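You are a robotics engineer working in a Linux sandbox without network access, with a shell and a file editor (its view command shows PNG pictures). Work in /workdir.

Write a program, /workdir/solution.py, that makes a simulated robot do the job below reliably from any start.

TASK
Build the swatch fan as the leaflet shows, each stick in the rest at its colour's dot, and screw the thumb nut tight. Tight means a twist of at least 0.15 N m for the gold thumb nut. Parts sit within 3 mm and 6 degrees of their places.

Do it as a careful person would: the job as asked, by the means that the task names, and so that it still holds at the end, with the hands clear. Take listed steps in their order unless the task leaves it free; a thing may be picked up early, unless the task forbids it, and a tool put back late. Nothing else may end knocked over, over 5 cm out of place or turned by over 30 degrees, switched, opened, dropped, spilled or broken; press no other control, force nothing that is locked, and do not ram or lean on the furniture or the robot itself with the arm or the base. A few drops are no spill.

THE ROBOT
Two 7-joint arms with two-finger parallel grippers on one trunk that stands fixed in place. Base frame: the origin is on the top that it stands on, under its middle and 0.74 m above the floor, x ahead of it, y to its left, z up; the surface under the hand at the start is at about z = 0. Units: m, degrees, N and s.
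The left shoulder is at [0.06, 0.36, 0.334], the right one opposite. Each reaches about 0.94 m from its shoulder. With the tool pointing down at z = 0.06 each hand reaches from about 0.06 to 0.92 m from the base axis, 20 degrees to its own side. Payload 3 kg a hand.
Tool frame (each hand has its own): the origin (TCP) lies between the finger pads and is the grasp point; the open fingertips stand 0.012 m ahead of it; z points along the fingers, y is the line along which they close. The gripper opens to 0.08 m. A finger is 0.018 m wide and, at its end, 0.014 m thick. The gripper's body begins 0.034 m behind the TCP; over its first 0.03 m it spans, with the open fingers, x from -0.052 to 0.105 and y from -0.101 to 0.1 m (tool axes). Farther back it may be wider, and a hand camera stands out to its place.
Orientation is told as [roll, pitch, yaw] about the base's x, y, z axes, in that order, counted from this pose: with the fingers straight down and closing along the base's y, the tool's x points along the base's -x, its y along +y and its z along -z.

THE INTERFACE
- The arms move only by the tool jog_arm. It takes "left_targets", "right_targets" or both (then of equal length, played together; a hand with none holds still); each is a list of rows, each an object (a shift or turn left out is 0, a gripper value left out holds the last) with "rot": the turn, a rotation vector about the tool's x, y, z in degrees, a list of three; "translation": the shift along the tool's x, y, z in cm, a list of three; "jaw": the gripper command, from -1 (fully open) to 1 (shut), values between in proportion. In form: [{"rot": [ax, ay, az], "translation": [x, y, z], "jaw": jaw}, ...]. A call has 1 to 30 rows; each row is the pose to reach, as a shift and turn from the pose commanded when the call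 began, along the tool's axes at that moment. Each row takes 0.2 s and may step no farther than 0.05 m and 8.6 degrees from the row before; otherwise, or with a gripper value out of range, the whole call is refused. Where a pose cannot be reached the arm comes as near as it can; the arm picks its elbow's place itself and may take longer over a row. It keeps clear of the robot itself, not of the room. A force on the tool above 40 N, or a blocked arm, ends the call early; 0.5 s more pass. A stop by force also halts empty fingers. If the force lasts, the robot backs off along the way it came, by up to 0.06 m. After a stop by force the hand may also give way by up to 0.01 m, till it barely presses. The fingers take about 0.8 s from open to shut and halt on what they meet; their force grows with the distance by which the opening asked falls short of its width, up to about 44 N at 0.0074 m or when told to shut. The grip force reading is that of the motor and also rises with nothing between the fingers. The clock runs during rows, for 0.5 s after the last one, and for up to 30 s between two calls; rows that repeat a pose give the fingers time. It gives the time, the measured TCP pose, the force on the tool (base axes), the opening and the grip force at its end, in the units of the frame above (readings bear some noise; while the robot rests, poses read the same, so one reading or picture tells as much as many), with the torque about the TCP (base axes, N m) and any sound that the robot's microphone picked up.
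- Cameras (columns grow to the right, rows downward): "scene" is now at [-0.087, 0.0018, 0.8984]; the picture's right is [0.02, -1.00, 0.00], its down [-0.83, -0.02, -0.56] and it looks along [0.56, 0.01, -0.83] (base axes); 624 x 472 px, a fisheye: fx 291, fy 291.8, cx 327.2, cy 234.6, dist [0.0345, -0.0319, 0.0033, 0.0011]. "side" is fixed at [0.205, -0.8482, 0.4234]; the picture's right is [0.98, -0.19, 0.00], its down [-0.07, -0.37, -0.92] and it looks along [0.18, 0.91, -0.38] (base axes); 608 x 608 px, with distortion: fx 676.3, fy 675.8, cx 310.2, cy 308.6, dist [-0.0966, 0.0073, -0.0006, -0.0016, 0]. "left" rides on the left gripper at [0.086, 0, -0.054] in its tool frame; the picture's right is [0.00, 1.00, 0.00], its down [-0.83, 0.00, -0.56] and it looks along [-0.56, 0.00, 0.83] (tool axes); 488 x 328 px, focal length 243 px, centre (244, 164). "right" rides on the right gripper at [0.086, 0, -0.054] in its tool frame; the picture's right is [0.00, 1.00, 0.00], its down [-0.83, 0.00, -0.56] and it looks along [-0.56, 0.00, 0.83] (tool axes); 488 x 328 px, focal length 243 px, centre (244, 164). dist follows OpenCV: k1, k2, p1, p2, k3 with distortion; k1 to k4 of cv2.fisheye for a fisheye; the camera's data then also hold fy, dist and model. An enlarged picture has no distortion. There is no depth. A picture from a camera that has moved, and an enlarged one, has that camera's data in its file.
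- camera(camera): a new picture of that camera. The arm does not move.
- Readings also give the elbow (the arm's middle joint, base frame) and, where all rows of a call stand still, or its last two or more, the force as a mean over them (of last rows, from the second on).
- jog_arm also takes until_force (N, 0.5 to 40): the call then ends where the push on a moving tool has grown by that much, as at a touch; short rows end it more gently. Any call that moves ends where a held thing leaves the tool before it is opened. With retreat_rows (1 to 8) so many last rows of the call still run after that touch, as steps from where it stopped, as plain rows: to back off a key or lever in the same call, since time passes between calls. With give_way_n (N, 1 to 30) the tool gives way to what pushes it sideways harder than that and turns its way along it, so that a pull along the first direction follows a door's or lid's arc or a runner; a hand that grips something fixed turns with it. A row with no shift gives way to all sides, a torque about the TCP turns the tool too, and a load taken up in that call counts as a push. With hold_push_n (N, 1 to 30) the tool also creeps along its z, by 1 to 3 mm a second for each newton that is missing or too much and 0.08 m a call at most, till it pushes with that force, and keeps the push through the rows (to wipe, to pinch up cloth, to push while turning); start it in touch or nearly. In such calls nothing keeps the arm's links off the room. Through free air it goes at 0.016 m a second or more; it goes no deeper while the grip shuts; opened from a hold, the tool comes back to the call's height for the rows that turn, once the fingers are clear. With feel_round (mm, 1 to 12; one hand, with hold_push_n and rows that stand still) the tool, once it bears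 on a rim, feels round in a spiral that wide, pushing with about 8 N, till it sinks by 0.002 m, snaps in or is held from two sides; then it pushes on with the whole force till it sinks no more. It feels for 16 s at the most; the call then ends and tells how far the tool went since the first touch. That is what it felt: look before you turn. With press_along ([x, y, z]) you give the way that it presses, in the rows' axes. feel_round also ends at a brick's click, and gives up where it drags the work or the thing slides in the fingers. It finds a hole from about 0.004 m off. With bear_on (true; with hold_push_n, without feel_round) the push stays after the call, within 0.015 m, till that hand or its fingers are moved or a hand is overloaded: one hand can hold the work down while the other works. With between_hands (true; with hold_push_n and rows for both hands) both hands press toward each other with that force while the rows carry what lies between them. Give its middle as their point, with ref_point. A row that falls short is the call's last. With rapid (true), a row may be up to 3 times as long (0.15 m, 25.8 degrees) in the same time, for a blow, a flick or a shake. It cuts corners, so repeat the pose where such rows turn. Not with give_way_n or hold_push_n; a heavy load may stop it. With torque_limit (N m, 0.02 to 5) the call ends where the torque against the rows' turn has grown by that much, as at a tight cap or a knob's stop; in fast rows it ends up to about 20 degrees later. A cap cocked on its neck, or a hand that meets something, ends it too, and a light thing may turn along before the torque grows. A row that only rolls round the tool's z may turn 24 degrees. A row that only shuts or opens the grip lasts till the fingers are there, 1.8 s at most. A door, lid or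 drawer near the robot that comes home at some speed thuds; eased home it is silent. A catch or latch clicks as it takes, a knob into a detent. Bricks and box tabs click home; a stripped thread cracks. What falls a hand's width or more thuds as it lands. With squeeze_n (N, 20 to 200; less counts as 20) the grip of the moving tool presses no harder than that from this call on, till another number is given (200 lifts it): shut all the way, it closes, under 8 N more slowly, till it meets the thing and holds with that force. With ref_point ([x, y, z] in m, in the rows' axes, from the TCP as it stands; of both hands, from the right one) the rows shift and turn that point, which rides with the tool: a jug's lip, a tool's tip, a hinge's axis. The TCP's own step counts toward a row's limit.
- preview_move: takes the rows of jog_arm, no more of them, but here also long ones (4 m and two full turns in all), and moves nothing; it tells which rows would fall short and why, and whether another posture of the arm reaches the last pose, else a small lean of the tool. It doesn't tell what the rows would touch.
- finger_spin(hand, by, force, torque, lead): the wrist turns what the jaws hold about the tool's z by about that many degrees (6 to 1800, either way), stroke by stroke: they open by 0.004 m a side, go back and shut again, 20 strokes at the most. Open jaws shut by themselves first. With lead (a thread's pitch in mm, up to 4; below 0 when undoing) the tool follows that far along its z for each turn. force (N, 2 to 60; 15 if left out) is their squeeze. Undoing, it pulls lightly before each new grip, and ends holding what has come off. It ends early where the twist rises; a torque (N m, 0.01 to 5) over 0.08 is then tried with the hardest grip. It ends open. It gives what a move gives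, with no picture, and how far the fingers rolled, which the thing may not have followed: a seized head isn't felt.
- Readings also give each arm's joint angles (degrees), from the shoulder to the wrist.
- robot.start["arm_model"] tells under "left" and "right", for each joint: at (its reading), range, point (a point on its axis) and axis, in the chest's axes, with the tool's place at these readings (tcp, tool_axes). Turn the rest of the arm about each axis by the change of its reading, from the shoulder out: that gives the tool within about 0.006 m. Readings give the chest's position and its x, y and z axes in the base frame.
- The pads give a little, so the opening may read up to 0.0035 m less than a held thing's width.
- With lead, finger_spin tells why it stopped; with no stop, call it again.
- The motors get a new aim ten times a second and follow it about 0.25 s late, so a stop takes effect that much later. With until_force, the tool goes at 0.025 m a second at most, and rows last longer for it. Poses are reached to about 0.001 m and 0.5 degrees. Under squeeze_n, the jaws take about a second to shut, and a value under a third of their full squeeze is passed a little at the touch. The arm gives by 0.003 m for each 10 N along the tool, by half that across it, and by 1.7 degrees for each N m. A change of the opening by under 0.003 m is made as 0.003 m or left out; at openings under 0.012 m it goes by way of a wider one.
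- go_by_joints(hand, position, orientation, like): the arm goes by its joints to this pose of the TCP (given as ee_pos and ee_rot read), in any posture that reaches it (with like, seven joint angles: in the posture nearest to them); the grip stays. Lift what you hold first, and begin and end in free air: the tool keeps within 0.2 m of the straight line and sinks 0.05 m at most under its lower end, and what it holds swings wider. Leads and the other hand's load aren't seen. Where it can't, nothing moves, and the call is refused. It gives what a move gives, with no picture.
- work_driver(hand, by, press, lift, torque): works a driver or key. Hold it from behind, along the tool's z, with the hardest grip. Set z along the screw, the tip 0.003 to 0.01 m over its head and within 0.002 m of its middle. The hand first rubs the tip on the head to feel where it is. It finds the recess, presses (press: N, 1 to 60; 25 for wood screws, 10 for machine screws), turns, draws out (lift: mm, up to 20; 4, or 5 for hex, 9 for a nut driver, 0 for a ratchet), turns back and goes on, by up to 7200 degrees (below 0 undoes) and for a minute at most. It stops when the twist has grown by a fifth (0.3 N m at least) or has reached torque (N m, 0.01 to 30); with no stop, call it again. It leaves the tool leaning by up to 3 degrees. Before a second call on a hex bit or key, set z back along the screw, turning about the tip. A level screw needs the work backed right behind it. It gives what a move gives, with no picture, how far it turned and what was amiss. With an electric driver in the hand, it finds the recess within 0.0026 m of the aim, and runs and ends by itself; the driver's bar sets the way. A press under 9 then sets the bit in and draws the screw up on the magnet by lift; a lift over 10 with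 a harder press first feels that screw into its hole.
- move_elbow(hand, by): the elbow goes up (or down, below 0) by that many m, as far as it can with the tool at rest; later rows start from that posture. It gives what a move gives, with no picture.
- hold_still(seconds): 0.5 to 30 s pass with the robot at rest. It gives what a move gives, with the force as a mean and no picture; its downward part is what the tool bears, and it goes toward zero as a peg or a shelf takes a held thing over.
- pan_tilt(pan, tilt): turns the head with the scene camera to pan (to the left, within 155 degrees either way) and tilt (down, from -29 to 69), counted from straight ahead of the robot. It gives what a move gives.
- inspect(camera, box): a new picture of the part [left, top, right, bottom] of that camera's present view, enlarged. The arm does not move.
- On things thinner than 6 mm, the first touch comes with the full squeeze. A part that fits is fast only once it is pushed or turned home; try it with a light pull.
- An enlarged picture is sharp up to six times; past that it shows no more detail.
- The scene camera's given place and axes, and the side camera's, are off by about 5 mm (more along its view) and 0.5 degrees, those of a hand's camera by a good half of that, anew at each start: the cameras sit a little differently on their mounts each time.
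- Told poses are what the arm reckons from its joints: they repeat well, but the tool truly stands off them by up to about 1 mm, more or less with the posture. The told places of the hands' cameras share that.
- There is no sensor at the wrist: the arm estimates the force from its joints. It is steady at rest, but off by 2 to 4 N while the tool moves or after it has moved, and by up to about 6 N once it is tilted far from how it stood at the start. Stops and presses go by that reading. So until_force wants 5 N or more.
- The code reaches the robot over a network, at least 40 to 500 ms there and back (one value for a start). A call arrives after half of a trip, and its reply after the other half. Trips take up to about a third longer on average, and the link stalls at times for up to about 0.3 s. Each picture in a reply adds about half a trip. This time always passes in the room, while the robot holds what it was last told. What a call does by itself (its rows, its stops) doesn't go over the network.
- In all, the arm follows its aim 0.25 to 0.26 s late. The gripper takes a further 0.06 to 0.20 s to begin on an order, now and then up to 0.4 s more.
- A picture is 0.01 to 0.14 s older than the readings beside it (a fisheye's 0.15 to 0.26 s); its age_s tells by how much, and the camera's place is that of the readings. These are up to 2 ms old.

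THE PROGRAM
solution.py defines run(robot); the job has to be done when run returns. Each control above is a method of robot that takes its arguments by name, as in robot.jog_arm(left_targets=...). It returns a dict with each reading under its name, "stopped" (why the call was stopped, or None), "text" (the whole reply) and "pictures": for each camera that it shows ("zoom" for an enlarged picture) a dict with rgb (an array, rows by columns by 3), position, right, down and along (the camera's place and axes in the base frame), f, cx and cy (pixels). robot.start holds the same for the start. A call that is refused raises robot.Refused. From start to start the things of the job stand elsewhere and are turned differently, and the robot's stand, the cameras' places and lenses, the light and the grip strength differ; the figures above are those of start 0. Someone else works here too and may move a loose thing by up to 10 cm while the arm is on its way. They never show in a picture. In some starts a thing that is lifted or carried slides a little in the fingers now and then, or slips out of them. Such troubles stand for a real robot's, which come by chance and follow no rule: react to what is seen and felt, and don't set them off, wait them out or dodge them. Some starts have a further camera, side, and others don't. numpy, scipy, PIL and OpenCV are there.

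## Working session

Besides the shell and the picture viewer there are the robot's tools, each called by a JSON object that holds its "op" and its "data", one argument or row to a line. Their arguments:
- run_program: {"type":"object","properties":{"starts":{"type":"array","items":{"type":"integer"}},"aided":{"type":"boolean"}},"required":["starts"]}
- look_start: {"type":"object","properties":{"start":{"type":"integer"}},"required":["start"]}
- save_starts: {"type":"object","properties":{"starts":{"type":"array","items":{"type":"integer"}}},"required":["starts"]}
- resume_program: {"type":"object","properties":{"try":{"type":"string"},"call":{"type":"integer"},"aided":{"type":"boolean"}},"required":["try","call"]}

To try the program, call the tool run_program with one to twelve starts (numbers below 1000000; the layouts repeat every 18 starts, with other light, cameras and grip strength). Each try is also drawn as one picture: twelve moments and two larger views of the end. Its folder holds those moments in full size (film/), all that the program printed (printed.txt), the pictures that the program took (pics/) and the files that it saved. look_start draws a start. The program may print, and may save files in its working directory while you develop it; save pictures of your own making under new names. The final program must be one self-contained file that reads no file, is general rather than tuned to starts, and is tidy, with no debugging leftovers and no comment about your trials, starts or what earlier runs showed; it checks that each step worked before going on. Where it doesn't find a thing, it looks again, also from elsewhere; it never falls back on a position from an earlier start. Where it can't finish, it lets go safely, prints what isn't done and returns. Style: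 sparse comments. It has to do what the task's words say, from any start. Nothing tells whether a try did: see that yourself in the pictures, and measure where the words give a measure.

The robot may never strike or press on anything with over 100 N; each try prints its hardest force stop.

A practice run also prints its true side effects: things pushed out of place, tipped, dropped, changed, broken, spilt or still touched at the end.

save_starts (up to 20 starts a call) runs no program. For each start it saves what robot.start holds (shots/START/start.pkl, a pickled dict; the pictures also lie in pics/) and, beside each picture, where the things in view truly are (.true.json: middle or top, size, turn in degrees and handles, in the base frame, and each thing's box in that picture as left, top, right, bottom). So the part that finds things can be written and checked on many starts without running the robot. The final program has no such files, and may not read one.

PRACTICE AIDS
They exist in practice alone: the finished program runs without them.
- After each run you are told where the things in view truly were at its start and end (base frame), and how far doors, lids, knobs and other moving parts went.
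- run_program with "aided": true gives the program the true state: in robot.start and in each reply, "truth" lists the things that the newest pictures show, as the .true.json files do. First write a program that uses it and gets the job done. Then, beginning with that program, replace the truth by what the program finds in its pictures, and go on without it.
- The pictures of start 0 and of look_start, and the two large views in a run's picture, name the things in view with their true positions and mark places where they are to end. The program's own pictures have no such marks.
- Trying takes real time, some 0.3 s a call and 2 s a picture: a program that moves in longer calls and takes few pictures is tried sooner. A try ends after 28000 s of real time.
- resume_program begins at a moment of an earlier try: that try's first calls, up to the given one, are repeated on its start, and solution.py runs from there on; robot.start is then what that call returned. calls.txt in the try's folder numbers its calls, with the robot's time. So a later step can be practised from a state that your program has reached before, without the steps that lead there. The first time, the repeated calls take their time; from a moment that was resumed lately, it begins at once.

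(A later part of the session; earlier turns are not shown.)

```bash
cd /workdir && sed -n 250,793p p3_job.py
```

```text
        tops += [slab(stand @ seat(index), -8, 128, 7) for index in range(self.seated)]
        for other in self.places.keys() - {name, 'stand', *ORDER[:self.seated]}:
            T = levelled(self.places[other]) if other in self.handled | {'nut'} else self.slot(other)
            tops.append(slab(T, -12, 12, 12) if other == 'nut' else slab(T, -8, 128, 7))
        return np.vstack(tops)

    def choose(self, name, options):
        """The option of least effort; those that were tried on this part count as harder."""
        if not options:
            raise Trouble(f'no way was found for the {name}')
        choice = min(options, key=lambda option: options[option] + self.tried[name, option])
        self.tried[name, choice] += 1
        return choice

    def pinch(self, arm, name, hold, width):
        """Shuts the fingers on a part and lifts it."""
        opening = arm.opening
        held = inv(arm.pose) @ levelled(self.places[name]) @ face(self.places[name])
        arm.grip(0)
        if abs(arm.opening - width) > 2.5:
            arm.grip(opening)
            raise Trouble(f'the fingers did not close on the {name}')
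        held[1, 3] = 0
        self.holder, self.load, self.held, self.hold = arm, name, held, hold
        if name not in self.handled | self.strayed:
            self.homes[name] = levelled(self.places[name])
        self.handled.add(name)
        arm.go(at_height(arm.aim, arm.aim[2, 3] + 40), 6)

    def release(self, opening):
        arm, self.holder = self.holder, None
        self.places[self.load] = arm.pose @ self.held
        arm.grip(opening)

    def free_slots(self, name):
        """The places for a part in the slots that have become free. The nut's lie between the rails."""
        slots = [self.homes[colour] for colour in ORDER[::-1] if colour in self.handled | {name}]
        if name == 'nut':
            slots = [T @ pose(55, 0, NUT_TOP - STICK_TOP, turn) for T in slots for turn in (0, 180)]
        return [T for T in slots if all(apart(T, self.places[other])[0] > 15 for other in self.places.keys() - {name})]

    def lay_down(self, goal):
        arm = self.holder
        arm.move(goal, 2, until_force=6)
        self.release(arm.opening + 8)
        arm.rise(HOVER, 8)

    def put_back(self):
        """Lays the held part in a free slot or, where its hand reaches none, on the stand for the other hand."""
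        arm, name = self.holder, self.load
        slots = [T for T in self.free_slots(name) if arm.effort(T @ self.hold) < EASY]
        places = slots or [self.locate('stand') @ pose(-21, 132 * side, PLATE_TOP + THICK, -90 * side) for side in (1, -1)]
        efforts = {index: sum(each.effort(T @ self.hold) for each in ([arm] if slots else self.arms)) + index / 4
                   for index, T in enumerate(places)}
        place = places[self.choose(name + ' place', efforts)]
        goal = place @ self.hold
        self.bring(arm, at_height(goal, HOVER), arm.chain.easiest(goal)[1])
        arm.go(at_height(goal, goal[2, 3] + 30), 10, until_force=7)
        self.lay_down(goal)
        self.places[name] = place @ face(self.held)
        self.strayed = self.strayed - {name} if slots else self.strayed | {name}

    def recover(self):
        """Gets both hands empty and clear of the table."""
        if self.holder:
            self.holder.grip(0)
            if self.holder.opening < 2:
                self.release(20)
                self.strayed.add(self.load)
                del self.places[self.load]
        for arm in self.arms:
            if arm.shut and arm is not self.holder:
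                arm.grip(arm.opening + 10)
            arm.rise(HOVER, 5)
        if self.holder:
            self.put_back()

    # ------------------------------------------------------------ sticks

    def take_stick(self, index):
        colour = ORDER[index]
        ends = levelled(self.locate(colour)), self.locate('stand') @ seat(index)
        arm, lean = self.choose(colour, {(arm, lean): sum(arm.effort(T @ stick_hold(lean)) for T in ends) + lean / 40
                                         for arm in self.arms for lean in LEANS})
        self.calibrate(arm)

        def grasp():
            return levelled(self.places[colour]) @ stick_hold(lean)

        arm.grip(20)
        self.approach(arm, grasp, lambda: self.see_stick(arm.look(), colour))
        planned = grasp()
        if face(self.places[colour]) is OVER or abs(self.places[colour][2, 3] - STICK_TOP) > 8:
            self.strayed.add(colour)
            raise Trouble(f'the {colour} stick does not lie face up on the rails')
        arm.go(at_height(planned, planned[2, 3] + 30))
        self.see_stick(arm.look(), colour)
        if max(apart(planned, grasp())) > 10:
            raise Trouble(f'the {colour} stick has moved')
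        arm.move(grasp(), 3, until_force=7)
        self.see_stick(arm.look(), colour)
        if (np.abs(parts_of(inv(grasp()) @ arm.pose)[:4]) > [4, 3.5, 6.5, 5]).any():
            self.strayed.add(colour)
            raise Trouble(f'the fingers did not get round the {colour} stick')
        self.pinch(arm, colour, stick_hold(lean), WIDTH - 1)

    def seat_stick(self, index):
        arm, low = self.holder, seat(index)[2, 3]

        def over(z):
            return self.places['stand'] @ at_height(seat(index), z) @ inv(self.held)

        def look():
            view = arm.look()
            self.see_held_stick(view)
            self.see_stand(view)

        def stick():
            return self.see_held_stick(arm.look())

        stick()
        self.approach(arm, lambda: over(low), look)
        above = POST_TOP + THICK + 4
        for _ in range(4):
            planned = over(above)
            arm.go(at_height(planned, planned[2, 3] + 6) @ pose(0, 16), 10, 2)
            look()
            if max(apart(planned, over(above))) > 10:
                raise Trouble('the stand has moved')
            self.see_post(arm)
            if not self.centre(lambda: over(above), stick):
                continue
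            arm.move(over(POST_TOP - 2), 1, until_force=6)
            eye = (stick() - self.places['stand'])[:3, 3]
            if np.hypot(*eye[:2]) < 1.8 and eye[2] < POST_TOP + 1:
                break
            arm.rise(over(above)[2, 3] + 3, 2)
        else:
            raise Trouble('the eye did not go over the post')
        if not arm.move(over(low), 1.5, until_force=6):
            arm.move(over(low), 1, until_force=6)
        if not in_seat(self.places['stand'], stick(), index):
            raise Trouble('the stick did not go down into its rest')
        self.release(15)

    def check_stick(self, arm, index):
        goal = self.places['stand'] @ seat(index) @ self.hold
        arm.rise(goal[2, 3] + 45, 5)
        for height, yaw in ((45, 0), (80, 0), (70, 20), (70, -20)):
            arm.move(at_height(goal, goal[2, 3] + height) @ pose(yaw=yaw))
            view = arm.look()
            stand = track_stand(view, self.places['stand'], index + 1, (4, 4, 3, 2, 0, 0))
            stand = self.places['stand'] if stand is None else stand
            T = track_stick(view, stand @ seat(index), (2, 2, 2, 2, 2, 0), (3, 2, 1))
            if T is not None and stick_colour(view, T) == ORDER[index] and in_seat(stand, T, index):
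                return
        raise Trouble('the stick is not in its rest')

    def add_stick(self):
        index = self.seated
        if ORDER[index] in self.strayed:
            self.fetch(ORDER[index])
            self.check_fan()
            return
        self.take_stick(index)
        arm = self.holder
        self.seat_stick(index)
        self.check_stick(arm, index)
        self.seated += 1

    # ------------------------------------------------------------ strayed sticks

    def study(self, colour):
        """Looks at a stick from above. Tells whether it shows a face."""
        for arm in self.arms:
            self.calibrate(arm)
        for _ in range(3):
            rough = levelled(self.locate(colour))
            outlooks = {(arm, turn): at_height(rough @ pose(60, 0, 0, turn), HOVER + 20)
                        for arm in self.arms for turn in (0, 180)}
            arm, turn = self.choose(colour + ' view', {
                (arm, turn): arm.effort(T) + turn / 90 for (arm, turn), T in outlooks.items()})
            self.bring(arm, outlooks[arm, turn])
            with suppress(Trouble):
                view = arm.look()
                self.places[colour] = settled(view, self.see_stick(view, colour), self.clutter(colour))
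                return abs(self.places[colour][2, 2]) > 0.7
            if apart(self.locate(colour), rough)[0] < 15:
                return False
        raise Trouble(f'the {colour} stick is not seen from close by')

    def plan_pinch(self, colour, points):
        """The efforts of those holds on a stick that leave the fingers room."""
        stick, options = self.places[colour], {}
        layers = self.arms[::-1] if face(stick) is OVER else self.arms
        detour = {arm: all(layer.effort(T @ stick_hold(0, 60)) > EASY - 2 for T in self.free_slots(colour))
                  for arm, layer in zip(self.arms, layers)}
        for lean, spot in product((0, 12, -12), SPOTS):
            depth, spare = free_depth(stick, lean, spot, points)
            for arm in self.arms if spare > 0 else ():
                effort = arm.effort(levelled(stick) @ stick_hold(lean, spot, depth))
                if effort < EASY:
                    options[arm, lean, spot] = (effort + abs(lean) / 8 + abs(spot - 60) / 30 + 2 / (spare + 0.5)
                                                + 5 * detour[arm] + 10 * self.tried[colour, spot])
        return options

    def plan_drag(self, colour, points, on_edge):
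        """A hand, where it touches a stick, and the shift that takes the stick to where the fingers have room."""
        stick = levelled(self.places[colour])
        yaw, ends = parts_of(stick)[3], carry(stick, [[-8, 0, 0], [128, 0, 0]])
        points = points[(points[:, 2] > 0) & (np.linalg.norm(points - ends.mean(0), axis=1) < 240)]
        touches = {(spot, aside, turn): pose(*carry(stick, [spot, aside, 0]), yaw + turn) @ pose(z=FINGER)
                   for spot, aside, turn in product((0, 30, 60, 90, 112), (0, 8, -8), range(0, 360, 90))}
        touches = {key: T for key, T in touches.items() if headroom(T, 0, points) >= 0}
        options, shifts = {}, {}
        for way in ((20, 90), (20, -90)) if on_edge else product((30, 60, 90, 120), range(0, 360, 45)):
            length, heading = way
            shift = shifts[way] = length * pose(yaw=yaw + heading)[:3, 0]
            along = [points - part * shift for part in np.linspace(0, 1, length // 10 + 1)]
            x, y, z = carry(inv(stick), np.vstack(along)).T
            snags = np.sum((x > -8) & (x < 128) & (np.abs(y) < 6) & (z > -2) & (z < 12))
            cramped = not on_edge and max(free_depth(stick, 0, spot, along[-1])[1] for spot in SPOTS[:-1]) < 0.5
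            if (ends + shift)[:, 0].max() > max(TABLE[1][0] - 30, ends[:, 0].max()):
                continue
            for touch, T in touches.items():
                if all(headroom(T, 0, near) >= 0 for near in along):
                    pull = (touch[0] - 60) / 60 * np.cos(np.radians(heading))
                    options[touch, way] = (crowding(T) + crowding(pose(*shift) @ T) + 20 * cramped + min(snags / 10, 15)
                                           + length / 60 + abs(touch[1]) / 8 - pull + 3 * self.tried[colour, way[1:]])
        efforts = {(arm, touch, way): max(arm.effort(touches[touch]), arm.effort(pose(*shifts[way]) @ touches[touch]))
                   for arm in self.arms for touch, way in sorted(options, key=options.get)[:16]}
        arm, touch, way = self.choose(colour + ' drag', {key: options[key[1:]] + effort
                                                         for key, effort in efforts.items() if effort < EASY})
        self.tried[colour, way[1:]] += 1
        return arm, touches[touch], shifts[way]

    def drag(self, colour, points, on_edge):
        """Draws a stick aside with a fingertip. One that stands on edge falls over."""
        arm, touch, shift = self.plan_drag(colour, points, on_edge)
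        arm.grip(0)
        self.bring(arm, at_height(touch, HOVER), arm.chain.easiest(touch)[1])
        arm.move(pose(z=25) @ touch, 5, until_force=7)
        arm.move(pose(z=-25) @ touch, 2, until_force=6)
        gap = headroom(arm.pose, 0, points[points[:, 2] < arm.pose[2, 3]])
        if gap < 1.5 or arm.pose[2, 3] > touch[2, 3] + (WIDTH if on_edge else 4):
            raise Trouble(f'the fingertip did not land on the {colour} stick')
        arm.move(pose(*shift) @ arm.aim, 4, hold_push_n=5)
        arm.aim = arm.pose
        arm.rise(HOVER, 8)
        self.places[colour] = pose(*shift) @ self.places[colour]

    def fetch(self, colour):
        """Brings a strayed stick back to a slot on a board, face up."""
        for _ in range(3):
            flat = self.study(colour)
            points = self.clutter(colour)
            options = self.plan_pinch(colour, points) if flat else {}
            if min(options.values(), default=99) < 15:
                break
            self.drag(colour, points, not flat)
        else:
            raise Trouble(f'the fingers have no room round the {colour} stick')
        arm, lean, spot = self.choose(colour, options)
        self.tried[colour, spot] += 1

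        def hold():
            return stick_hold(lean, spot, max(free_depth(self.places[colour], lean, spot, points)[0], 2.5))

        def grasp():
            return levelled(self.places[colour]) @ hold()

        def look():
            view = arm.look()
            T = track_stick(view, self.places[colour], (3, 3, 3, 2, 3, 3), (5, 3, 2, 1))
            if T is not None:
                self.places[colour] = settled(view, T, points)

        arm.grip(stick_width(spot) + 5)
        self.approach(arm, grasp, look)
        arm.go(grasp() @ pose(z=35), 5, until_force=7)
        look()
        arm.move(grasp(), 1.5, until_force=6)
        if parts_of(inv(levelled(self.places[colour]) @ stick_hold(lean, spot, 0)) @ arm.pose)[2] > -1:
            raise Trouble(f'the fingers did not get round the {colour} stick')
        self.pinch(arm, colour, hold(), stick_width(spot) - 1)
        if face(self.held) is OVER:
            self.turn_over()
        self.put_back()

    def turn_over(self):
        """Passes a stick that is held face down to the other hand, which meets it from its label's side."""
        giver, taker = sorted(self.arms, key=lambda arm: arm is not self.holder)
        spot = self.hold[0, 3] + (-33 if self.hold[0, 3] > 57 else 33)
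        hold = stick_hold(0, spot, 7)
        stick = pose(340 - self.hold[0, 3] / 2 - spot / 2, 0, 220, roll=-90 * taker.side)
        meeting = {giver: stick @ inv(self.held), taker: stick @ hold}
        back = {arm: pose(y=60 * arm.side) @ goal for arm, goal in meeting.items()}
        taker.grip(26)
        giver.rise(HOVER)
        try:
            for arm in meeting:
                arm.travel(pose(y=150 * arm.side) @ arm.gate)
                arm.travel(back[arm], SIDEWAYS)
            giver.go(meeting[giver], 10)
            taker.go(giver.pose @ self.held @ hold, 5, until_force=7)
            taker.grip(0)
            if abs(taker.opening - WIDTH + 1) > 2.5:
                taker.grip(26)
                raise Trouble('the other hand did not get hold of the stick')
            self.holder, self.hold, self.held = taker, hold, inv(hold)
            giver.grip(26)
        finally:
            for arm in meeting:
                arm.move(pose(y=50 * arm.side) @ arm.aim, 8)
            for arm in meeting:
                arm.travel(pose(y=150 * arm.side) @ arm.gate)
                if arm is not self.holder:
                    arm.travel(arm.rest)

    # ------------------------------------------------------------ nut

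    def nut_hold(self, yaw):
        return pose(*self.places['nut'][:3, 3], yaw) @ NUT_HOLD

    def take_nut(self):
        points = self.clutter('nut')
        room = {yaw: min(headroom(self.nut_hold(yaw), NUT_GAP + 2, points), 0) for yaw in range(0, 360, 10)}
        roomiest = sorted(room, key=lambda yaw: (-room[yaw], yaw % 30))[:12]
        setting = {arm: self.plan_setting(arm)[0] for arm in self.arms}
        arm, yaw = self.choose('nut', {(arm, yaw): arm.effort(self.nut_hold(yaw)) + setting[arm] - 3 * room[yaw]
                                       for arm in self.arms for yaw in roomiest})
        self.calibrate(arm)

        def grasp():
            return self.nut_hold(yaw)

        def close_up():
            return arm.look(self.places['nut'][:3, 3], 4)

        arm.grip(NUT_GAP)
        self.approach(arm, grasp, lambda: self.note('nut', seek_nut(arm.look())))
        high = close_up()
        self.see_nut(high)
        arm.go(grasp() @ pose(z=25), 8, until_force=8)
        self.see_nut(high, close_up())
        if headroom(grasp(), NUT_GAP - 2, points) < room[yaw] - 3:
            raise Trouble('the nut lies too near another thing for this hold')
        arm.move(grasp(), 2, until_force=7)
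        self.see_nut(close_up())
        if (np.abs(parts_of(inv(grasp()) @ arm.pose)[:3]) > [2.5, 4, 8 if 'nut' in self.strayed else 5]).any():
            self.strayed.add('nut')
            raise Trouble('the fingers did not get round the nut')
        self.pinch(arm, 'nut', NUT_HOLD, NUT_WIDE - 1)

    def see_held_nut(self):
        arm = self.holder
        guess = pose(*(arm.pose @ self.held)[:3, 3], parts_of(arm.pose)[3])
        view = arm.look(guess[:3, 3], 4)
        T = track_nut([view], guess, (3, 0.5, 1, 0, 0, 0), (4, 2))
        if T is None:
            raise Trouble('the nut is not seen in the fingers')
        self.held = inv(view.hand) @ T
        return T

    def plan_setting(self, arm):
        """The effort and the yaw of the easiest hand pose over the post."""
        post = self.places['stand'][:2, 3]
        return min((round(arm.effort(pose(*post, NUT_DOWN, yaw) @ pose(7)), 1), abs(yaw), yaw)
                   for yaw in range(-180, 180, 30))[::2]

    def set_nut(self):
        """Sets the held nut on the post, down to where the thread begins."""
        arm = self.holder
        self.see_held_nut()
        yaw = self.plan_setting(arm)[1]

        def over(z):
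            return pose(*self.places['stand'][:2, 3], z, yaw) @ pose(*-self.held[:3, 3])

        self.approach(arm, lambda: over(NUT_DOWN), lambda: self.see_stand(arm.look()), OUTLOOK)
        for _ in range(3):
            arm.go(over(83) @ pose(14), 8, 2)
            self.see_held_nut()
            self.see_post(arm)
            if not self.centre(lambda: over(POST_TOP + NUT_HIGH + 4), self.see_held_nut):
                continue
            arm.move(over(NUT_START - 1), 0.7, until_force=6)
            if arm.pose[2, 3] > over(NUT_START + 2)[2, 3]:
                arm.roll(-30, 2, 3)
                arm.move(over(NUT_START - 1), 1.5, until_force=6)
            nut = self.see_held_nut()[:3, 3] - self.places['stand'][:3, 3]
            if np.hypot(*nut[:2]) < 2.5 and nut[2] < NUT_START + 2:
                self.release(NUT_GAP)
                arm.rise(HOVER, 8)
                return
            arm.rise(over(83)[2, 3], 3)
        raise Trouble('the nut did not go over the post')

    def plan_strokes(self, arm):
        """The effort, first yaw and sweep of the longest free clockwise stroke over the post."""
        T = pose(*self.places['stand'][:2, 3], NUT_DOWN, -100 * arm.side)
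        strain, joints = arm.chain.easiest(T)
        yaws = arm.side * (np.arange(arm.chain.low[6] + 25, arm.chain.high[6] - 25, 10) - joints[6])
        free = [yaw for yaw in yaws if crowding(T @ pose(yaw=yaw)) < 1]
        strokes = [(first, sweep) for first in free for sweep in range(60, 201, 10)
                   if sum(first - sweep - 1 < yaw <= first for yaw in free) > sweep / 10]
        if not strokes:
            return np.inf, 0, 0
        first, sweep = min(strokes, key=lambda s: abs(s[0] - s[1] / 2 - yaws.mean()) / 20 - s[1])
        return strain + 400 / sweep, first - 100 * arm.side, sweep

    def see_nut_on_post(self, *views):
        """The pose of the nut on the post, or None."""
        for z in (NUT_DOWN + 3, NUT_START, NUT_DOWN, POST_TOP + NUT_HIGH):
            T = track_nut(views, at_height(self.places['stand'], z), (0.6, 0.6, 2, 0, 0, 0), (3, 2))
            if T is not None:
                return T
        return None

    def drive_nut(self):
        """Runs the nut down in long strokes and tightens it in short ones. Tells whether it was on the post."""
        plans = {arm: self.plan_strokes(arm) for arm in self.arms}
        arm = self.choose('strokes', {arm: plans[arm][0] + 0.5 * arm.parked for arm in self.arms})
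        _, yaw, sweep = plans[arm]
        if not sweep:
            raise Trouble('there is no room to turn the nut')
        self.calibrate(arm)

        def over(z):
            return pose(*self.places['stand'][:2, 3], z, yaw)

        def close_up():
            return arm.look(over(NUT_DOWN + 3)[:3, 3], 4)

        arm.grip(NUT_GAP)
        self.approach(arm, lambda: over(NUT_DOWN), lambda: self.see_stand(arm.look()), OUTLOOK)
        arm.go(over(88), 8)
        first = close_up()
        arm.roll(-sweep)
        nut = self.see_nut_on_post(first, close_up())
        if nut is None:
            return False
        self.places['stand'][:2, 3] = nut[:2, 3]
        arm.roll(sweep, step=20)
        snug, twists = False, []
        for stroke in range(70):
            arm.go(over(max(nut[2, 3], NUT_DOWN) + 1.5), 3)
            arm.grip(0, squeeze_n=35)
            if abs(arm.opening - NUT_WIDE + 1) > 2.5:
                raise Trouble('the fingers did not close on the nut')
            # The knurl grips best at one angle in every 30 degrees, so short strokes differ in length.
            turn = 30 + 13 * stroke % 30 if snug else sweep
            free = arm.roll(-turn, turn / 360 * PITCH, settle=0, **({} if snug else {'torque_limit': 0.3}))
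            loaded = arm.twist
            arm.grip(NUT_GAP)
            twists.append(loaded - arm.twist)
            arm.roll((yaw - parts_of(arm.aim)[3] + 20) % 360 - 20, step=20)
            if not snug or twists[-1] >= TIGHT:
                nut = self.see_nut_on_post(close_up())
            if nut is None:
                raise Trouble('the nut is not seen on the post')
            down = nut[2, 3] < NUT_DOWN + 1
            snug = down and (snug or not free or twists[-1] > 0.07)
            if sum(twist >= TIGHT for twist in twists) >= 2:
                if not down:
                    raise Trouble('the nut is tight before it is down')
                arm.rise(HOVER, 8)
                return True
        raise Trouble('the nut did not get tight')

    def add_nut(self):
        """A nut that has been picked up before is first looked for on the post."""
        self.tight = 'nut' in self.handled and self.drive_nut()
        if self.tight:
            return
        self.take_nut()
        if 'nut' in self.strayed:
            self.put_back()
            self.check_fan()
            return
        self.set_nut()
        self.tight = self.drive_nut()
        if not self.tight:
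            raise Trouble('the nut is not seen on the post')

    # ------------------------------------------------------------ all of it

    def missing(self):
        """The colours of those seated sticks whose labels are not seen in their places."""
        arm = min(self.arms, key=lambda arm: (arm.parked, not arm.calibrated))
        unseen = ORDER[:self.seated]
        for outlook in OVERVIEWS:
            if unseen:
                view = self.overview(arm, *outlook)
                stand = self.see_stand(view)
                unseen = [colour for colour in unseen if stick_colour(view, stand @ seat(ORDER.index(colour))) != colour]
        return unseen

    def check_fan(self):
        """Takes the work back over any sticks that have been knocked off the top of the fan."""
        for colour in self.missing()[::-1]:
            if colour == ORDER[self.seated - 1]:
                self.seated -= 1
                self.strayed.add(colour)
                self.places.pop(colour, None)

    def build(self):
        failures = Counter()
        for _ in range(100):
            part, step = (f'{ORDER[self.seated]} stick', self.add_stick) if self.seated < 7 else ('nut', self.add_nut)
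            try:
                self.recover()
                step()
            except (Trouble, self.robot.Refused) as trouble:
                print(f'{part}: {trouble}')
                failures[part] += 1
            if self.tight or failures[part] == 14:
                break
        if not self.tight:
            raise Trouble(f'the {part} is not in place, nor what comes after it')
        unseen = self.missing()
        if unseen:
            raise Trouble('these sticks are not seen in their rests: ' + ', '.join(unseen))

    def work(self):
        try:
            for arm in self.arms:
                arm.rise(HIGH)
                arm.move(arm.rest, 35)
            self.build()
            print('The fan is built and the nut is tight.')
        except (Trouble, self.robot.Refused) as trouble:
            print(f'Not done: {trouble}.')
        with suppress(Trouble, self.robot.Refused):
            self.recover()
        if self.holder:
            self.lay_down(at_height(self.holder.aim, 0))
        for arm in self.arms:
            with suppress(Trouble, self.robot.Refused):
                arm.park()


def run(robot):
    Job(robot).work()
```

```bash
cd /workdir && cat det.sh brief.sh dev.py drops.py; ls runs | tail -30; grep -n -i "nut" runs/035_start5/detail.txt | cut -c1-220 | head -70
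```

```text
#!/bin/bash
grep -v "notice\|POSTURE\|  stand\|calib\|offset\|  held\|  tip\|centred\|in_seat" /workdir/runs/$1/detail.txt | sed 's/ {.*//; s/stopped in row/row/; s/(\(left\|right\) hand): the force on the tool//; s/; the command.*//; s/TEXT.*heard/heard/' | cut -c1-170
#!/bin/bash
for d in /workdir/runs/$1; do echo "=== $(basename $d)"; grep -v "^   \(held\|in_seat [0-9]* True\|stand\|stick\|tip\|notice\|nut\|twist\|strokes\|calib\|pinch\)" $d/detail.txt | sed 's/ {.*}//; s/the commanded pose.*//' | cut -c1-${2:-230} | awk '/^CHOOSE/{printf "[%s %s %s] ",$2,$3,$4; c=1; next}{if(c)print ""; c=0; print}'; grep "^   pinch" $d/detail.txt | head -1; grep "^   twist" $d/detail.txt | awk '{printf "%s ",$3}'; echo; done


# ================================================================ dev harness
import pickle, traceback
np.set_printoptions(precision=2, suppress=True, linewidth=170)
LOG = []
import builtins
DETAIL = []
def print(*a, **k):
    line = ' '.join(str(x) for x in a); DETAIL.append(line)
    if not line.startswith(('  ', 'CHOOSE')) or 'heard' in line: builtins.print(line[:200])
ARM_MODEL = {'left': {'at': [25.87, 15.21, 4.44, 101.84, -1.31, 63.01, 30.79], 'range': [[-164.0, 164.0], [-99.0, 99.0], [-164.0, 164.0], [6.0, 174.0], [-164.0, 164.0], [-33.0, 179.0], [-209.0, 119.0]], 'point': [[0.06, 0.36, 0.0], [0.06, 0.36, 0.0], [0.1346, 0.3238, 0.305], [0.2032, 0.2834, 0.2834], [0.5304, 0.091, 0.1825], [0.5304, 0.091, 0.1825], [0.606, 0.046, 0.0755]], 'axis': [[0.0, 0.0, -1.0], [0.4363, 0.8998, 0.0], [-0.2361, 0.1145, -0.965], [0.5023, 0.8645, -0.0203], [-0.7657, 0.4556, 0.454], [0.5113, 0.8594, 0.0001], [0.0002, -0.0002, 1.0]], 'slides': [False, False, False, False, False, False, False], 'tcp': [0.606, 0.046, -0.0245], 'tool_axes': [[-1.0, -0.0006, 0.0002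], [-0.0006, 1.0, 0.0002], [-0.0002, 0.0002, -1.0]]}, 'right': {'at': [-1.0, -40.21, -1.16, 156.46, -0.99, 63.82, -1.47], 'range': [[-164.0, 164.0], [-99.0, 99.0], [-164.0, 164.0], [6.0, 174.0], [-164.0, 164.0], [-33.0, 179.0], [-209.0, 119.0]], 'point': [[0.06, -0.36, 0.0], [0.06, -0.36, 0.0], [-0.144, -0.3564, 0.2414], [-0.081, -0.3592, 0.2946], [0.2997, -0.3705, 0.1987], [0.2997, -0.3705, 0.1987], [0.3875, -0.373, 0.0916]], 'axis': [[0.0, 0.0, 1.0], [0.0174, 0.9998, 0.0], [-0.6454, 0.0113, 0.7637], [0.0329, 0.9994, 0.0131], [0.8965, -0.0237, -0.4424], [0.0253, 0.9997, -0.0024], [-0.0014, -0.0023, -1.0]], 'slides': [False, False, False, False, False, False, False], 'tcp': [0.3874, -0.3732, -0.0084], 'tool_axes': [[-1.0, -0.0004, 0.0014], [-0.0004, 1.0, -0.0023], [-0.0014, -0.0023, -1.0]]}}
class Spy:
    def __init__(s, r): s._r = r; s.start = {'arm_model': ARM_MODEL, **r.start}; s.Refused = r.Refused; s.n = 0
    def __getattr__(s, name):
        f = getattr(s._r, name)
        def call(**kw):
            s.n += 1
            try: r = f(**kw)
            except s.Refused as e:
                print('  #', s.n, name, 'REFUSED', str(e)[:200]); raise
            s.last = r
            h = kw.get('hand') or next((k[:-8] for k in kw if k.endswith('_targets')), None)
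            if h and (VERBOSE and name!='go_by_joints' or r['stopped'] or name == 'finger_spin'):
                print('  #', s.n, name, h, r['t'], r[h+'_ee_pos'], r[h+'_ee_rot'], r[h+'_joint angles'] if name=='go_by_joints' else '', 'F', r[h+'_force'], r[h+'_opening'], r[h+'_grasp_force'], (r['stopped'] or '')[:150])
            if name == 'finger_spin' or 'sound' in r['text'].lower() or 'heard' in r['text'].lower(): print('     TEXT', ' | '.join(l for l in r['text'].split('\n') if not l.startswith(('left_','right_','chest','head','t:')))[:600])
            return r
        return call
VERBOSE = False
def trace(owner, name, show):
    f = owner[name] if isinstance(owner, dict) else getattr(owner, name)
    def g(*a, **k):
        r = f(*a, **k); show(r, *a); return r
    owner.__setitem__(name, g) if isinstance(owner, dict) else setattr(owner, name, g)
P = lambda T: None if T is None else parts_of(T)
def keep(view, tag, **k):
    LOG.append(dict(tag=tag, n=SPY.n, told=view.told, camera=view.camera, f=view.f, middle=view.middle, rgb=cv2.imencode('.png', view.rgb.astype(np.uint8))[1] if tag in ('look', 'notice') else None, hand=getattr(view,'hand',None), last_row=view.last_row, **k))
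trace(Job, 'see_stand', lambda r, j, v, *a: (print('   stand', SPY.n, P(r)[:4]), keep(v, 'stand', T=r, seated=j.seated)))
trace(Job, 'see_stick', lambda r, j, v, *a: (print('   stick', SPY.n, P(r)), keep(v, 'stick', T=r)))
trace(Job, 'see_held_stick', lambda r, j, v, *a: (print('   held', SPY.n, P(inv(j.held))[:5], 'eye', r[:3, 3] - j.places.get('stand', np.eye(4))[:3, 3]), keep(v, 'held', T=r)))
trace(globals(), 'find_post_tip', lambda r, v, g: (print('   tip', SPY.n, r[0] - g, round(r[1], 2)), keep(v, 'tip', guess=g, r=r)))
trace(globals(), 'camera_correction', lambda r, *a: print('   calib', P(r[0]), P(r[1])[:4], r[2]))
trace(globals(), 'in_seat', lambda r, S, T, i: print('   in_seat', SPY.n, r, (carry(inv(S @ seat(i)) @ T, [[0, 0, 0], [88, 0, 0]]) - [[0, 0, 0], [88, 0, 0]]).ravel()))
trace(Arm, 'learn_offset', lambda r, a, v: print('   offset', a.name, a.offset, a.mount[:3, 3]))
trace(Job, 'centre', lambda r, j, *a: print('   centred', SPY.n, r))
trace(Job, 'notice', lambda r, j, v: (print('   notice', SPY.n, {k: P(T)[[0, 1, 3]].round().astype(int).tolist() for k, T in j.places.items()}), keep(v, 'notice')))
trace(Job, 'choose', lambda r, j, n, o: print('CHOOSE', n, *((r[0].name, '/'.join(map(str, r[1:]))) if isinstance(r, tuple) else (getattr(r, 'name', r),)), {(k[0].name[0] + '/'.join(map(str, k[1:])) if isinstance(k, tuple) else getattr(k, 'name', k)): round(float(v), 1) for k, v in o.items() if v < 20}))
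trace(Job, 'plan_strokes', lambda r, j, a: print('   strokes', a.name, round(r[0], 1), r[1:]))
trace(Job, 'see_nut', lambda r, j, *v: print('   nut', SPY.n, P(r)[:3], 'in hand', P(inv(v[-1].hand) @ r)[:3]))
trace(Job, 'see_held_nut', lambda r, j: print('   held nut', SPY.n, P(j.held)[:3], r[:3, 3] - j.places['stand'][:3, 3]))
trace(Job, 'pinch', lambda r, j, a, *k: print('   pinch', SPY.n, a.opening, SPY.last[a.name + '_grasp_force']))
trace(Job, 'see_nut_on_post', lambda r, j, *v: print('   nut on post', SPY.n, None if r is None else r[:3, 3] - j.places['stand'][:3, 3]))
trace(Arm, 'arrived', lambda r, a, reply, goal: r or a.stopped or print('  # SHORT', SPY.n, a.name, P(goal), P(a.pose), a.joints))
trace(Arm, 'swing', lambda r, a, T, q: r and np.abs(a.joints - q).max() > 12 and print('  # POSTURE', SPY.n, a.name, q.round(), a.joints.round()))
_grip = Arm.grip
def grip(a, opening, **k):
    t = a.twist; _grip(a, opening, **k)
    if opening == 34: print('   twist', SPY.n, round(t - a.twist, 2))
Arm.grip = grip
trace(Arm, 'look', lambda v, a, *r: keep(v, 'look'))
_run = run
def run(robot):
    global SPY
    SPY = Spy(robot)
    try: _run(SPY)
    except Exception: print(traceback.format_exc())
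    print('END t', SPY.last.get('t'), 'calls', SPY.n)
    pickle.dump(LOG, open('log.pkl', 'wb')); open('detail.txt', 'w').write('\n'.join(DETAIL) + '\n')
trace(globals(), 'settled', lambda r, v, T, p: print('   settled', SPY.n, P(r), r is not T))


# ================================================================ dev: let go on purpose, to test the recovery
PER_STICK, PER_NUT = 1, 2
NDROP, RNG = Counter(), {}
def let_go(j, goal):
    rng = RNG.setdefault(0, np.random.default_rng(int(1e4 * abs(j.robot.start['left_ee_pos'][0] + j.robot.start['right_ee_pos'][1])) + 1))
    arm = j.holder; NDROP[j.load] += 1
    arm.rise(HOVER)
    goal = at_height(goal, HOVER); part = rng.uniform(0, 1)
    joints = arm.joints + (arm.chain.easiest(goal)[1] - arm.joints) * part
    T = at_height(arm.chain.forward(joints)[0], HOVER); T[0, 3] = min(T[0, 3], max(goal[0, 3], arm.pose[0, 3]))
    arm.travel(T, joints)
    way = goal[:3, 3] - T[:3, 3]; way = way / (np.linalg.norm(way) + 1e-6) * min(np.linalg.norm(way), rng.uniform(0, 60))
    arm.jog(pose(*way) @ T, T[:3, :3].T @ way, np.zeros(3), 3, 2, {'jaw': 0})
    print('TEST DROP', j.load, 'call', SPY.n, round(part, 2), P(T @ j.held)[:4].round())
    arm.grip(0)
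    raise Trouble('let go for the test')
_seat, _set = Job.seat_stick, Job.set_nut
def seat_stick(j, index):
    if NDROP[j.load] < PER_STICK: let_go(j, j.places['stand'] @ seat(index) @ j.hold)
    return _seat(j, index)
def set_nut(j):
    if NDROP['nut'] < PER_NUT: let_go(j, pose(*j.places['stand'][:2, 3], 100, j.plan_setting(j.holder)[1]))
    return _set(j)
Job.seat_stick, Job.set_nut = seat_stick, set_nut
trace(Job, 'turn_over', lambda r, j: print('turned over', SPY.n))
trace(Job, 'put_back', lambda r, j: print('put back', SPY.n))
031_start17
032_start16
033_start17
034_start12
034_start13
034_start2
034_start3
034_start8
034_start9
035_start11
035_start13
035_start15
035_start3
035_start4
035_start5
035_start6
035_start7
036_start4
037_start3
038_start11
039_start13
040_start108
040_start109
040_start110
040_start111
040_start112
040_start113
040_start114
040_start115
040_start116
1:   notice 8 {'teal': [254, -164, 1], 'orange': [254, -79, 1], 'blue': [254, -122, 1], 'nut': [309, -205, 0], 'stand': [277, 130, -3]}
2:   notice 9 {'teal': [254, -164, 1], 'orange': [254, -79, 1], 'blue': [254, -122, 1], 'nut': [309, -205, 0], 'stand': [277, 130, -3], 'red': [295, 421, -2], 'yellow': [292, 335, -2], 'green': [295, 463, -2], 'purple': 
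3:   notice 10 {'teal': [254, -164, 1], 'orange': [254, -79, 1], 'blue': [254, -122, 1], 'nut': [309, -205, 0], 'stand': [277, 130, -3], 'red': [295, 421, -2], 'yellow': [292, 335, -2], 'green': [295, 463, -2], 'purple':
4:   notice 11 {'teal': [254, -164, 1], 'orange': [254, -79, 1], 'blue': [254, -122, 1], 'nut': [309, -205, 0], 'stand': [277, 130, -3], 'red': [295, 421, -2], 'yellow': [292, 335, -2], 'green': [295, 463, -2], 'purple':
26:   notice 62 {'teal': [254, -164, 1], 'orange': [254, -79, 1], 'blue': [254, -122, 1], 'nut': [309, -205, 0], 'stand': [270, 118, -3], 'red': [295, 421, -2], 'yellow': [292, 335, -2], 'green': [295, 463, -2]}
27:   notice 63 {'teal': [254, -164, 1], 'orange': [254, -79, 1], 'blue': [254, -122, 1], 'nut': [309, -205, 0], 'stand': [270, 118, -3], 'red': [295, 421, -2], 'yellow': [292, 335, -2], 'green': [295, 463, -2], 'purple'
28:   notice 64 {'teal': [254, -164, 1], 'orange': [254, -79, 1], 'blue': [254, -122, 1], 'nut': [309, -205, 0], 'stand': [270, 118, -3], 'red': [295, 421, -2], 'yellow': [292, 335, -2], 'green': [295, 463, -2], 'purple'
29:   notice 65 {'teal': [254, -164, 1], 'orange': [254, -79, 1], 'blue': [254, -122, 1], 'nut': [309, -205, 0], 'stand': [270, 118, -3], 'red': [295, 421, -2], 'yellow': [292, 335, -2], 'green': [295, 463, -2], 'purple'
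65:   notice 140 {'teal': [254, -164, 1], 'orange': [254, -79, 1], 'nut': [309, -205, 0], 'stand': [270, 118, -4], 'red': [295, 421, -2], 'yellow': [292, 335, -2], 'green': [295, 463, -2], 'purple': [270, 118, 71], 'blue
66:   notice 141 {'teal': [254, -164, 1], 'orange': [254, -79, 1], 'nut': [309, -205, 0], 'stand': [270, 118, -4], 'red': [295, 421, -2], 'yellow': [292, 335, -2], 'green': [295, 463, -2], 'purple': [270, 118, 71], 'blue
67:   notice 142 {'teal': [254, -164, 1], 'orange': [254, -79, 1], 'nut': [309, -205, 0], 'stand': [270, 118, -4], 'red': [295, 421, -2], 'yellow': [292, 335, -2], 'green': [295, 463, -2], 'purple': [270, 118, 71], 'blue
68:   notice 143 {'teal': [254, -164, 1], 'orange': [254, -79, 1], 'nut': [309, -205, 0], 'stand': [270, 118, -4], 'red': [295, 421, -2], 'yellow': [292, 335, -2], 'green': [295, 463, -2], 'purple': [270, 118, 71], 'blue
113:   notice 256 {'orange': [254, -79, 1], 'nut': [309, -205, 0], 'stand': [270, 118, -4], 'red': [295, 421, -2], 'yellow': [292, 335, -2], 'green': [295, 463, -2], 'purple': [270, 118, 71], 'blue': [270, 118, 46], 'tea
114:   notice 257 {'orange': [254, -79, 1], 'nut': [309, -205, 0], 'stand': [270, 118, -4], 'red': [295, 421, -2], 'yellow': [292, 335, -2], 'green': [295, 463, -2], 'purple': [270, 118, 71], 'blue': [270, 118, 46], 'tea
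115:   notice 258 {'orange': [254, -79, 1], 'nut': [309, -205, 0], 'stand': [270, 118, -4], 'red': [295, 421, -2], 'yellow': [292, 335, -2], 'green': [295, 463, -2], 'purple': [270, 118, 71], 'blue': [270, 118, 46], 'tea
116:   notice 259 {'orange': [254, -79, 1], 'nut': [309, -205, 0], 'stand': [270, 118, -4], 'red': [295, 421, -2], 'yellow': [292, 335, -2], 'green': [295, 463, -2], 'purple': [270, 118, 71], 'blue': [270, 118, 46], 'tea
165:   notice 408 {'orange': [254, -79, 1], 'nut': [309, -205, 0], 'stand': [270, 118, -4], 'red': [295, 421, -2], 'yellow': [292, 335, -2], 'purple': [270, 118, 71], 'blue': [270, 118, 46], 'teal': [270, 118, 22], 'gree
166:   notice 409 {'orange': [254, -79, 1], 'nut': [309, -205, 0], 'stand': [270, 118, -4], 'red': [295, 421, -2], 'yellow': [292, 335, -2], 'purple': [270, 118, 71], 'blue': [270, 118, 46], 'teal': [270, 118, 22], 'gree
167:   notice 410 {'orange': [254, -79, 1], 'nut': [309, -205, 0], 'stand': [270, 118, -4], 'red': [295, 421, -2], 'yellow': [292, 335, -2], 'purple': [270, 118, 71], 'blue': [270, 118, 46], 'teal': [270, 118, 22], 'gree
168:   notice 411 {'orange': [254, -79, 1], 'nut': [309, -205, 0], 'stand': [270, 118, -4], 'red': [295, 421, -2], 'yellow': [292, 335, -2], 'purple': [270, 118, 71], 'blue': [270, 118, 46], 'teal': [270, 118, 22], 'gree
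210:   notice 522 {'orange': [254, -79, 1], 'nut': [309, -205, 0], 'stand': [269, 118, -4], 'red': [295, 421, -2], 'purple': [270, 118, 71], 'blue': [270, 118, 46], 'teal': [270, 118, 22], 'green': [269, 118, -4], 'yello
211:   notice 523 {'orange': [254, -79, 1], 'nut': [309, -205, 0], 'stand': [269, 118, -4], 'red': [295, 421, -2], 'purple': [270, 118, 71], 'blue': [270, 118, 46], 'teal': [270, 118, 22], 'green': [269, 118, -4], 'yello
212:   notice 524 {'orange': [254, -79, 1], 'nut': [309, -205, 0], 'stand': [269, 118, -4], 'red': [295, 421, -2], 'purple': [270, 118, 71], 'blue': [270, 118, 46], 'teal': [270, 118, 22], 'green': [269, 118, -4], 'yello
213:   notice 525 {'orange': [254, -79, 1], 'nut': [309, -205, 0], 'stand': [269, 118, -4], 'red': [295, 421, -2], 'purple': [270, 118, 71], 'blue': [270, 118, 46], 'teal': [270, 118, 22], 'green': [269, 118, -4], 'yello
215:   notice 536 {'orange': [254, -79, 1], 'nut': [309, -205, 0], 'stand': [269, 118, -4], 'red': [295, 421, -2], 'purple': [270, 118, 71], 'blue': [270, 118, 46], 'teal': [270, 118, 22], 'green': [269, 118, -4], 'yello
216:   notice 537 {'orange': [254, -79, 1], 'nut': [309, -205, 0], 'stand': [269, 118, -4], 'red': [295, 421, -2], 'purple': [270, 118, 71], 'blue': [270, 118, 46], 'teal': [270, 118, 22], 'green': [269, 118, -4], 'yello
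217:   notice 538 {'orange': [254, -79, 1], 'nut': [309, -205, 0], 'stand': [269, 118, -4], 'red': [295, 421, -2], 'purple': [270, 118, 71], 'blue': [270, 118, 46], 'teal': [270, 118, 22], 'green': [269, 118, -4], 'yello
218:   notice 539 {'orange': [254, -79, 1], 'nut': [309, -205, 0], 'stand': [269, 118, -4], 'red': [295, 421, -2], 'purple': [270, 118, 71], 'blue': [270, 118, 46], 'teal': [270, 118, 22], 'green': [269, 118, -4], 'yello
221:   notice 548 {'orange': [254, -79, 1], 'nut': [309, -205, 0], 'stand': [269, 118, -4], 'red': [295, 421, -2], 'purple': [270, 118, 71], 'blue': [270, 118, 46], 'teal': [270, 118, 22], 'green': [269, 118, -4], 'yello
222:   notice 549 {'orange': [254, -79, 1], 'nut': [309, -205, 0], 'stand': [269, 118, -4], 'red': [295, 421, -2], 'purple': [270, 118, 71], 'blue': [270, 118, 46], 'teal': [270, 118, 22], 'green': [269, 118, -4], 'yello
223:   notice 550 {'orange': [254, -79, 1], 'nut': [309, -205, 0], 'stand': [269, 118, -4], 'red': [295, 421, -2], 'purple': [270, 118, 71], 'blue': [270, 118, 46], 'teal': [270, 118, 22], 'green': [269, 118, -4], 'yello
224:   notice 551 {'orange': [254, -79, 1], 'nut': [309, -205, 0], 'stand': [269, 118, -4], 'red': [295, 421, -2], 'purple': [270, 118, 71], 'blue': [270, 118, 46], 'teal': [270, 118, 22], 'green': [269, 118, -4], 'yello
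233:   notice 582 {'orange': [254, -79, 1], 'nut': [309, -205, 0], 'stand': [269, 118, -4], 'red': [295, 421, -2], 'purple': [270, 118, 71], 'blue': [270, 118, 46], 'teal': [270, 118, 22], 'green': [269, 118, -4], 'yello
234:   notice 583 {'orange': [254, -79, 1], 'nut': [309, -205, 0], 'stand': [269, 118, -4], 'red': [295, 421, -2], 'purple': [270, 118, 71], 'blue': [270, 118, 46], 'teal': [270, 118, 22], 'green': [269, 118, -4], 'yello
235:   notice 584 {'orange': [254, -79, 1], 'nut': [309, -205, 0], 'stand': [269, 118, -4], 'red': [295, 421, -2], 'purple': [270, 118, 71], 'blue': [270, 118, 46], 'teal': [270, 118, 22], 'green': [269, 118, -4], 'yello
236:   notice 585 {'orange': [254, -79, 1], 'nut': [309, -205, 0], 'stand': [269, 118, -4], 'red': [295, 421, -2], 'purple': [270, 118, 71], 'blue': [270, 118, 46], 'teal': [270, 118, 22], 'green': [269, 118, -4], 'yello
271:   notice 671 {'nut': [309, -205, 0], 'stand': [269, 119, -3], 'red': [295, 421, -2], 'purple': [270, 118, 71], 'blue': [270, 118, 46], 'teal': [270, 118, 22], 'green': [269, 118, -4], 'yellow': [269, 119, -28], 'ora
272:   notice 672 {'nut': [309, -205, 0], 'stand': [269, 119, -3], 'red': [295, 421, -2], 'purple': [270, 118, 71], 'blue': [270, 118, 46], 'teal': [270, 118, 22], 'green': [269, 118, -4], 'yellow': [269, 119, -28], 'ora
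273:   notice 673 {'nut': [309, -205, 0], 'stand': [269, 119, -3], 'red': [295, 421, -2], 'purple': [270, 118, 71], 'blue': [270, 118, 46], 'teal': [270, 118, 22], 'green': [269, 118, -4], 'yellow': [269, 119, -28], 'ora
274:   notice 674 {'nut': [309, -205, 0], 'stand': [269, 119, -3], 'red': [295, 421, -2], 'purple': [270, 118, 71], 'blue': [270, 118, 46], 'teal': [270, 118, 22], 'green': [269, 118, -4], 'yellow': [269, 119, -28], 'ora
327:   notice 825 {'nut': [309, -205, 0], 'stand': [269, 118, -3], 'purple': [270, 118, 71], 'blue': [270, 118, 46], 'teal': [270, 118, 22], 'green': [269, 118, -4], 'yellow': [269, 119, -28], 'orange': [269, 118, -53]}
328:   notice 826 {'nut': [309, -205, 0], 'stand': [269, 118, -3], 'purple': [270, 118, 71], 'blue': [270, 118, 46], 'teal': [270, 118, 22], 'green': [269, 118, -4], 'yellow': [269, 119, -28], 'orange': [269, 118, -53], 
329:   notice 827 {'nut': [309, -205, 0], 'stand': [269, 118, -3], 'purple': [270, 118, 71], 'blue': [270, 118, 46], 'teal': [270, 118, 22], 'green': [269, 118, -4], 'yellow': [269, 119, -28], 'orange': [269, 118, -53], 
330:   notice 828 {'nut': [309, -205, 0], 'stand': [269, 118, -3], 'purple': [270, 118, 71], 'blue': [270, 118, 46], 'teal': [270, 118, 22], 'green': [269, 118, -4], 'yellow': [269, 119, -28], 'orange': [269, 118, -53], 
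360:CHOOSE nut left 270 {'l0': 4.4, 'l30': 4.4, 'l60': 10.3, 'l90': 6.2, 'l180': 4.4, 'l210': 4.4, 'l240': 4.4, 'l270': 4.4, 'l10': 4.4, 'l40': 5.1, 'l70': 11.4, 'l190': 4.4, 'r0': 12.5, 'r30': 12.5, 'r60': 12.5, 'r90': 
362:   nut 902 [ 296.25 -215.33   23.05] in hand [  0.85  -0.09 -91.89]
363:   nut 904 [ 296.27 -216.32   21.36] in hand [  1.35  -0.35 -27.9 ]
364:   nut 906 [ 296.22 -214.99   22.07] in hand [-0.66 -0.13 -0.48]
366:TEST DROP nut call 912 0.93 [279.  97. 115.  56.]
367:nut: let go for the test
373:   nut on post 929 None
374:   notice 936 {'stand': [270, 119, -3], 'purple': [270, 118, 71], 'blue': [270, 118, 46], 'teal': [270, 118, 22], 'green': [269, 118, -4], 'yellow': [269, 119, -28], 'orange': [269, 118, -53], 'red': [270, 119, -78],
375:   notice 937 {'stand': [270, 119, -3], 'purple': [270, 118, 71], 'blue': [270, 118, 46], 'teal': [270, 118, 22], 'green': [269, 118, -4], 'yellow': [269, 119, -28], 'orange': [269, 118, -53], 'red': [270, 119, -78],
376:   notice 938 {'stand': [270, 119, -3], 'purple': [270, 118, 71], 'blue': [270, 118, 46], 'teal': [270, 118, 22], 'green': [269, 118, -4], 'yellow': [269, 119, -28], 'orange': [269, 118, -53], 'red': [270, 119, -78],
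377:   notice 939 {'stand': [270, 119, -3], 'purple': [270, 118, 71], 'blue': [270, 118, 46], 'teal': [270, 118, 22], 'green': [269, 118, -4], 'yellow': [269, 119, -28], 'orange': [269, 118, -53], 'red': [270, 119, -78],
378:CHOOSE nut right 240 {}
380:   nut 950 [276.4  103.33  58.97] in hand [-16.18  -2.67 -56.31]
381:   nut 952 [276.24 103.22  58.71] in hand [  0.18   0.18 -26.54]
382:   nut 954 [276.36 103.71  59.  ] in hand [-0.3   0.08 -1.  ]
392:   nut on post 974 None
393:CHOOSE nut right 150 {'l0': 4.2, 'l30': 4.2, 'l150': 4.2, 'l180': 4.2, 'l210': 4.2, 'l330': 4.2, 'l10': 4.2, 'l40': 4.7, 'l160': 4.2, 'l190': 4.2, 'l220': 4.2, 'l340': 4.2, 'r0': 0.5, 'r30': 0.5, 'r150': 0.5, 'r180':
395:   nut 981 [295.26 -90.2   22.11] in hand [ -0.32  -0.29 -92.69]
396:   nut 983 [295.96 -90.47  23.34] in hand [ -1.12   0.   -25.15]
397:   nut 985 [295.35 -90.27  22.23] in hand [ 0.3   0.27 -2.47]
399:TEST DROP nut call 990 0.11 [296. -69. 113. -16.]
400:nut: let go for the test
406:   nut on post 1000 None
407:   notice 1007 {'stand': [271, 120, -3], 'purple': [270, 118, 71], 'blue': [270, 118, 46], 'teal': [270, 118, 22], 'green': [269, 118, -4], 'yellow': [269, 119, -28], 'orange': [269, 118, -53], 'red': [270, 119, -78]
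408:   notice 1008 {'stand': [271, 120, -3], 'purple': [270, 118, 71], 'blue': [270, 118, 46], 'teal': [270, 118, 22], 'green': [269, 118, -4], 'yellow': [269, 119, -28], 'orange': [269, 118, -53], 'red': [270, 119, -78]
409:   notice 1009 {'stand': [271, 120, -3], 'purple': [270, 118, 71], 'blue': [270, 118, 46], 'teal': [270, 118, 22], 'green': [269, 118, -4], 'yellow': [269, 119, -28], 'orange': [269, 118, -53], 'red': [270, 119, -78]
```

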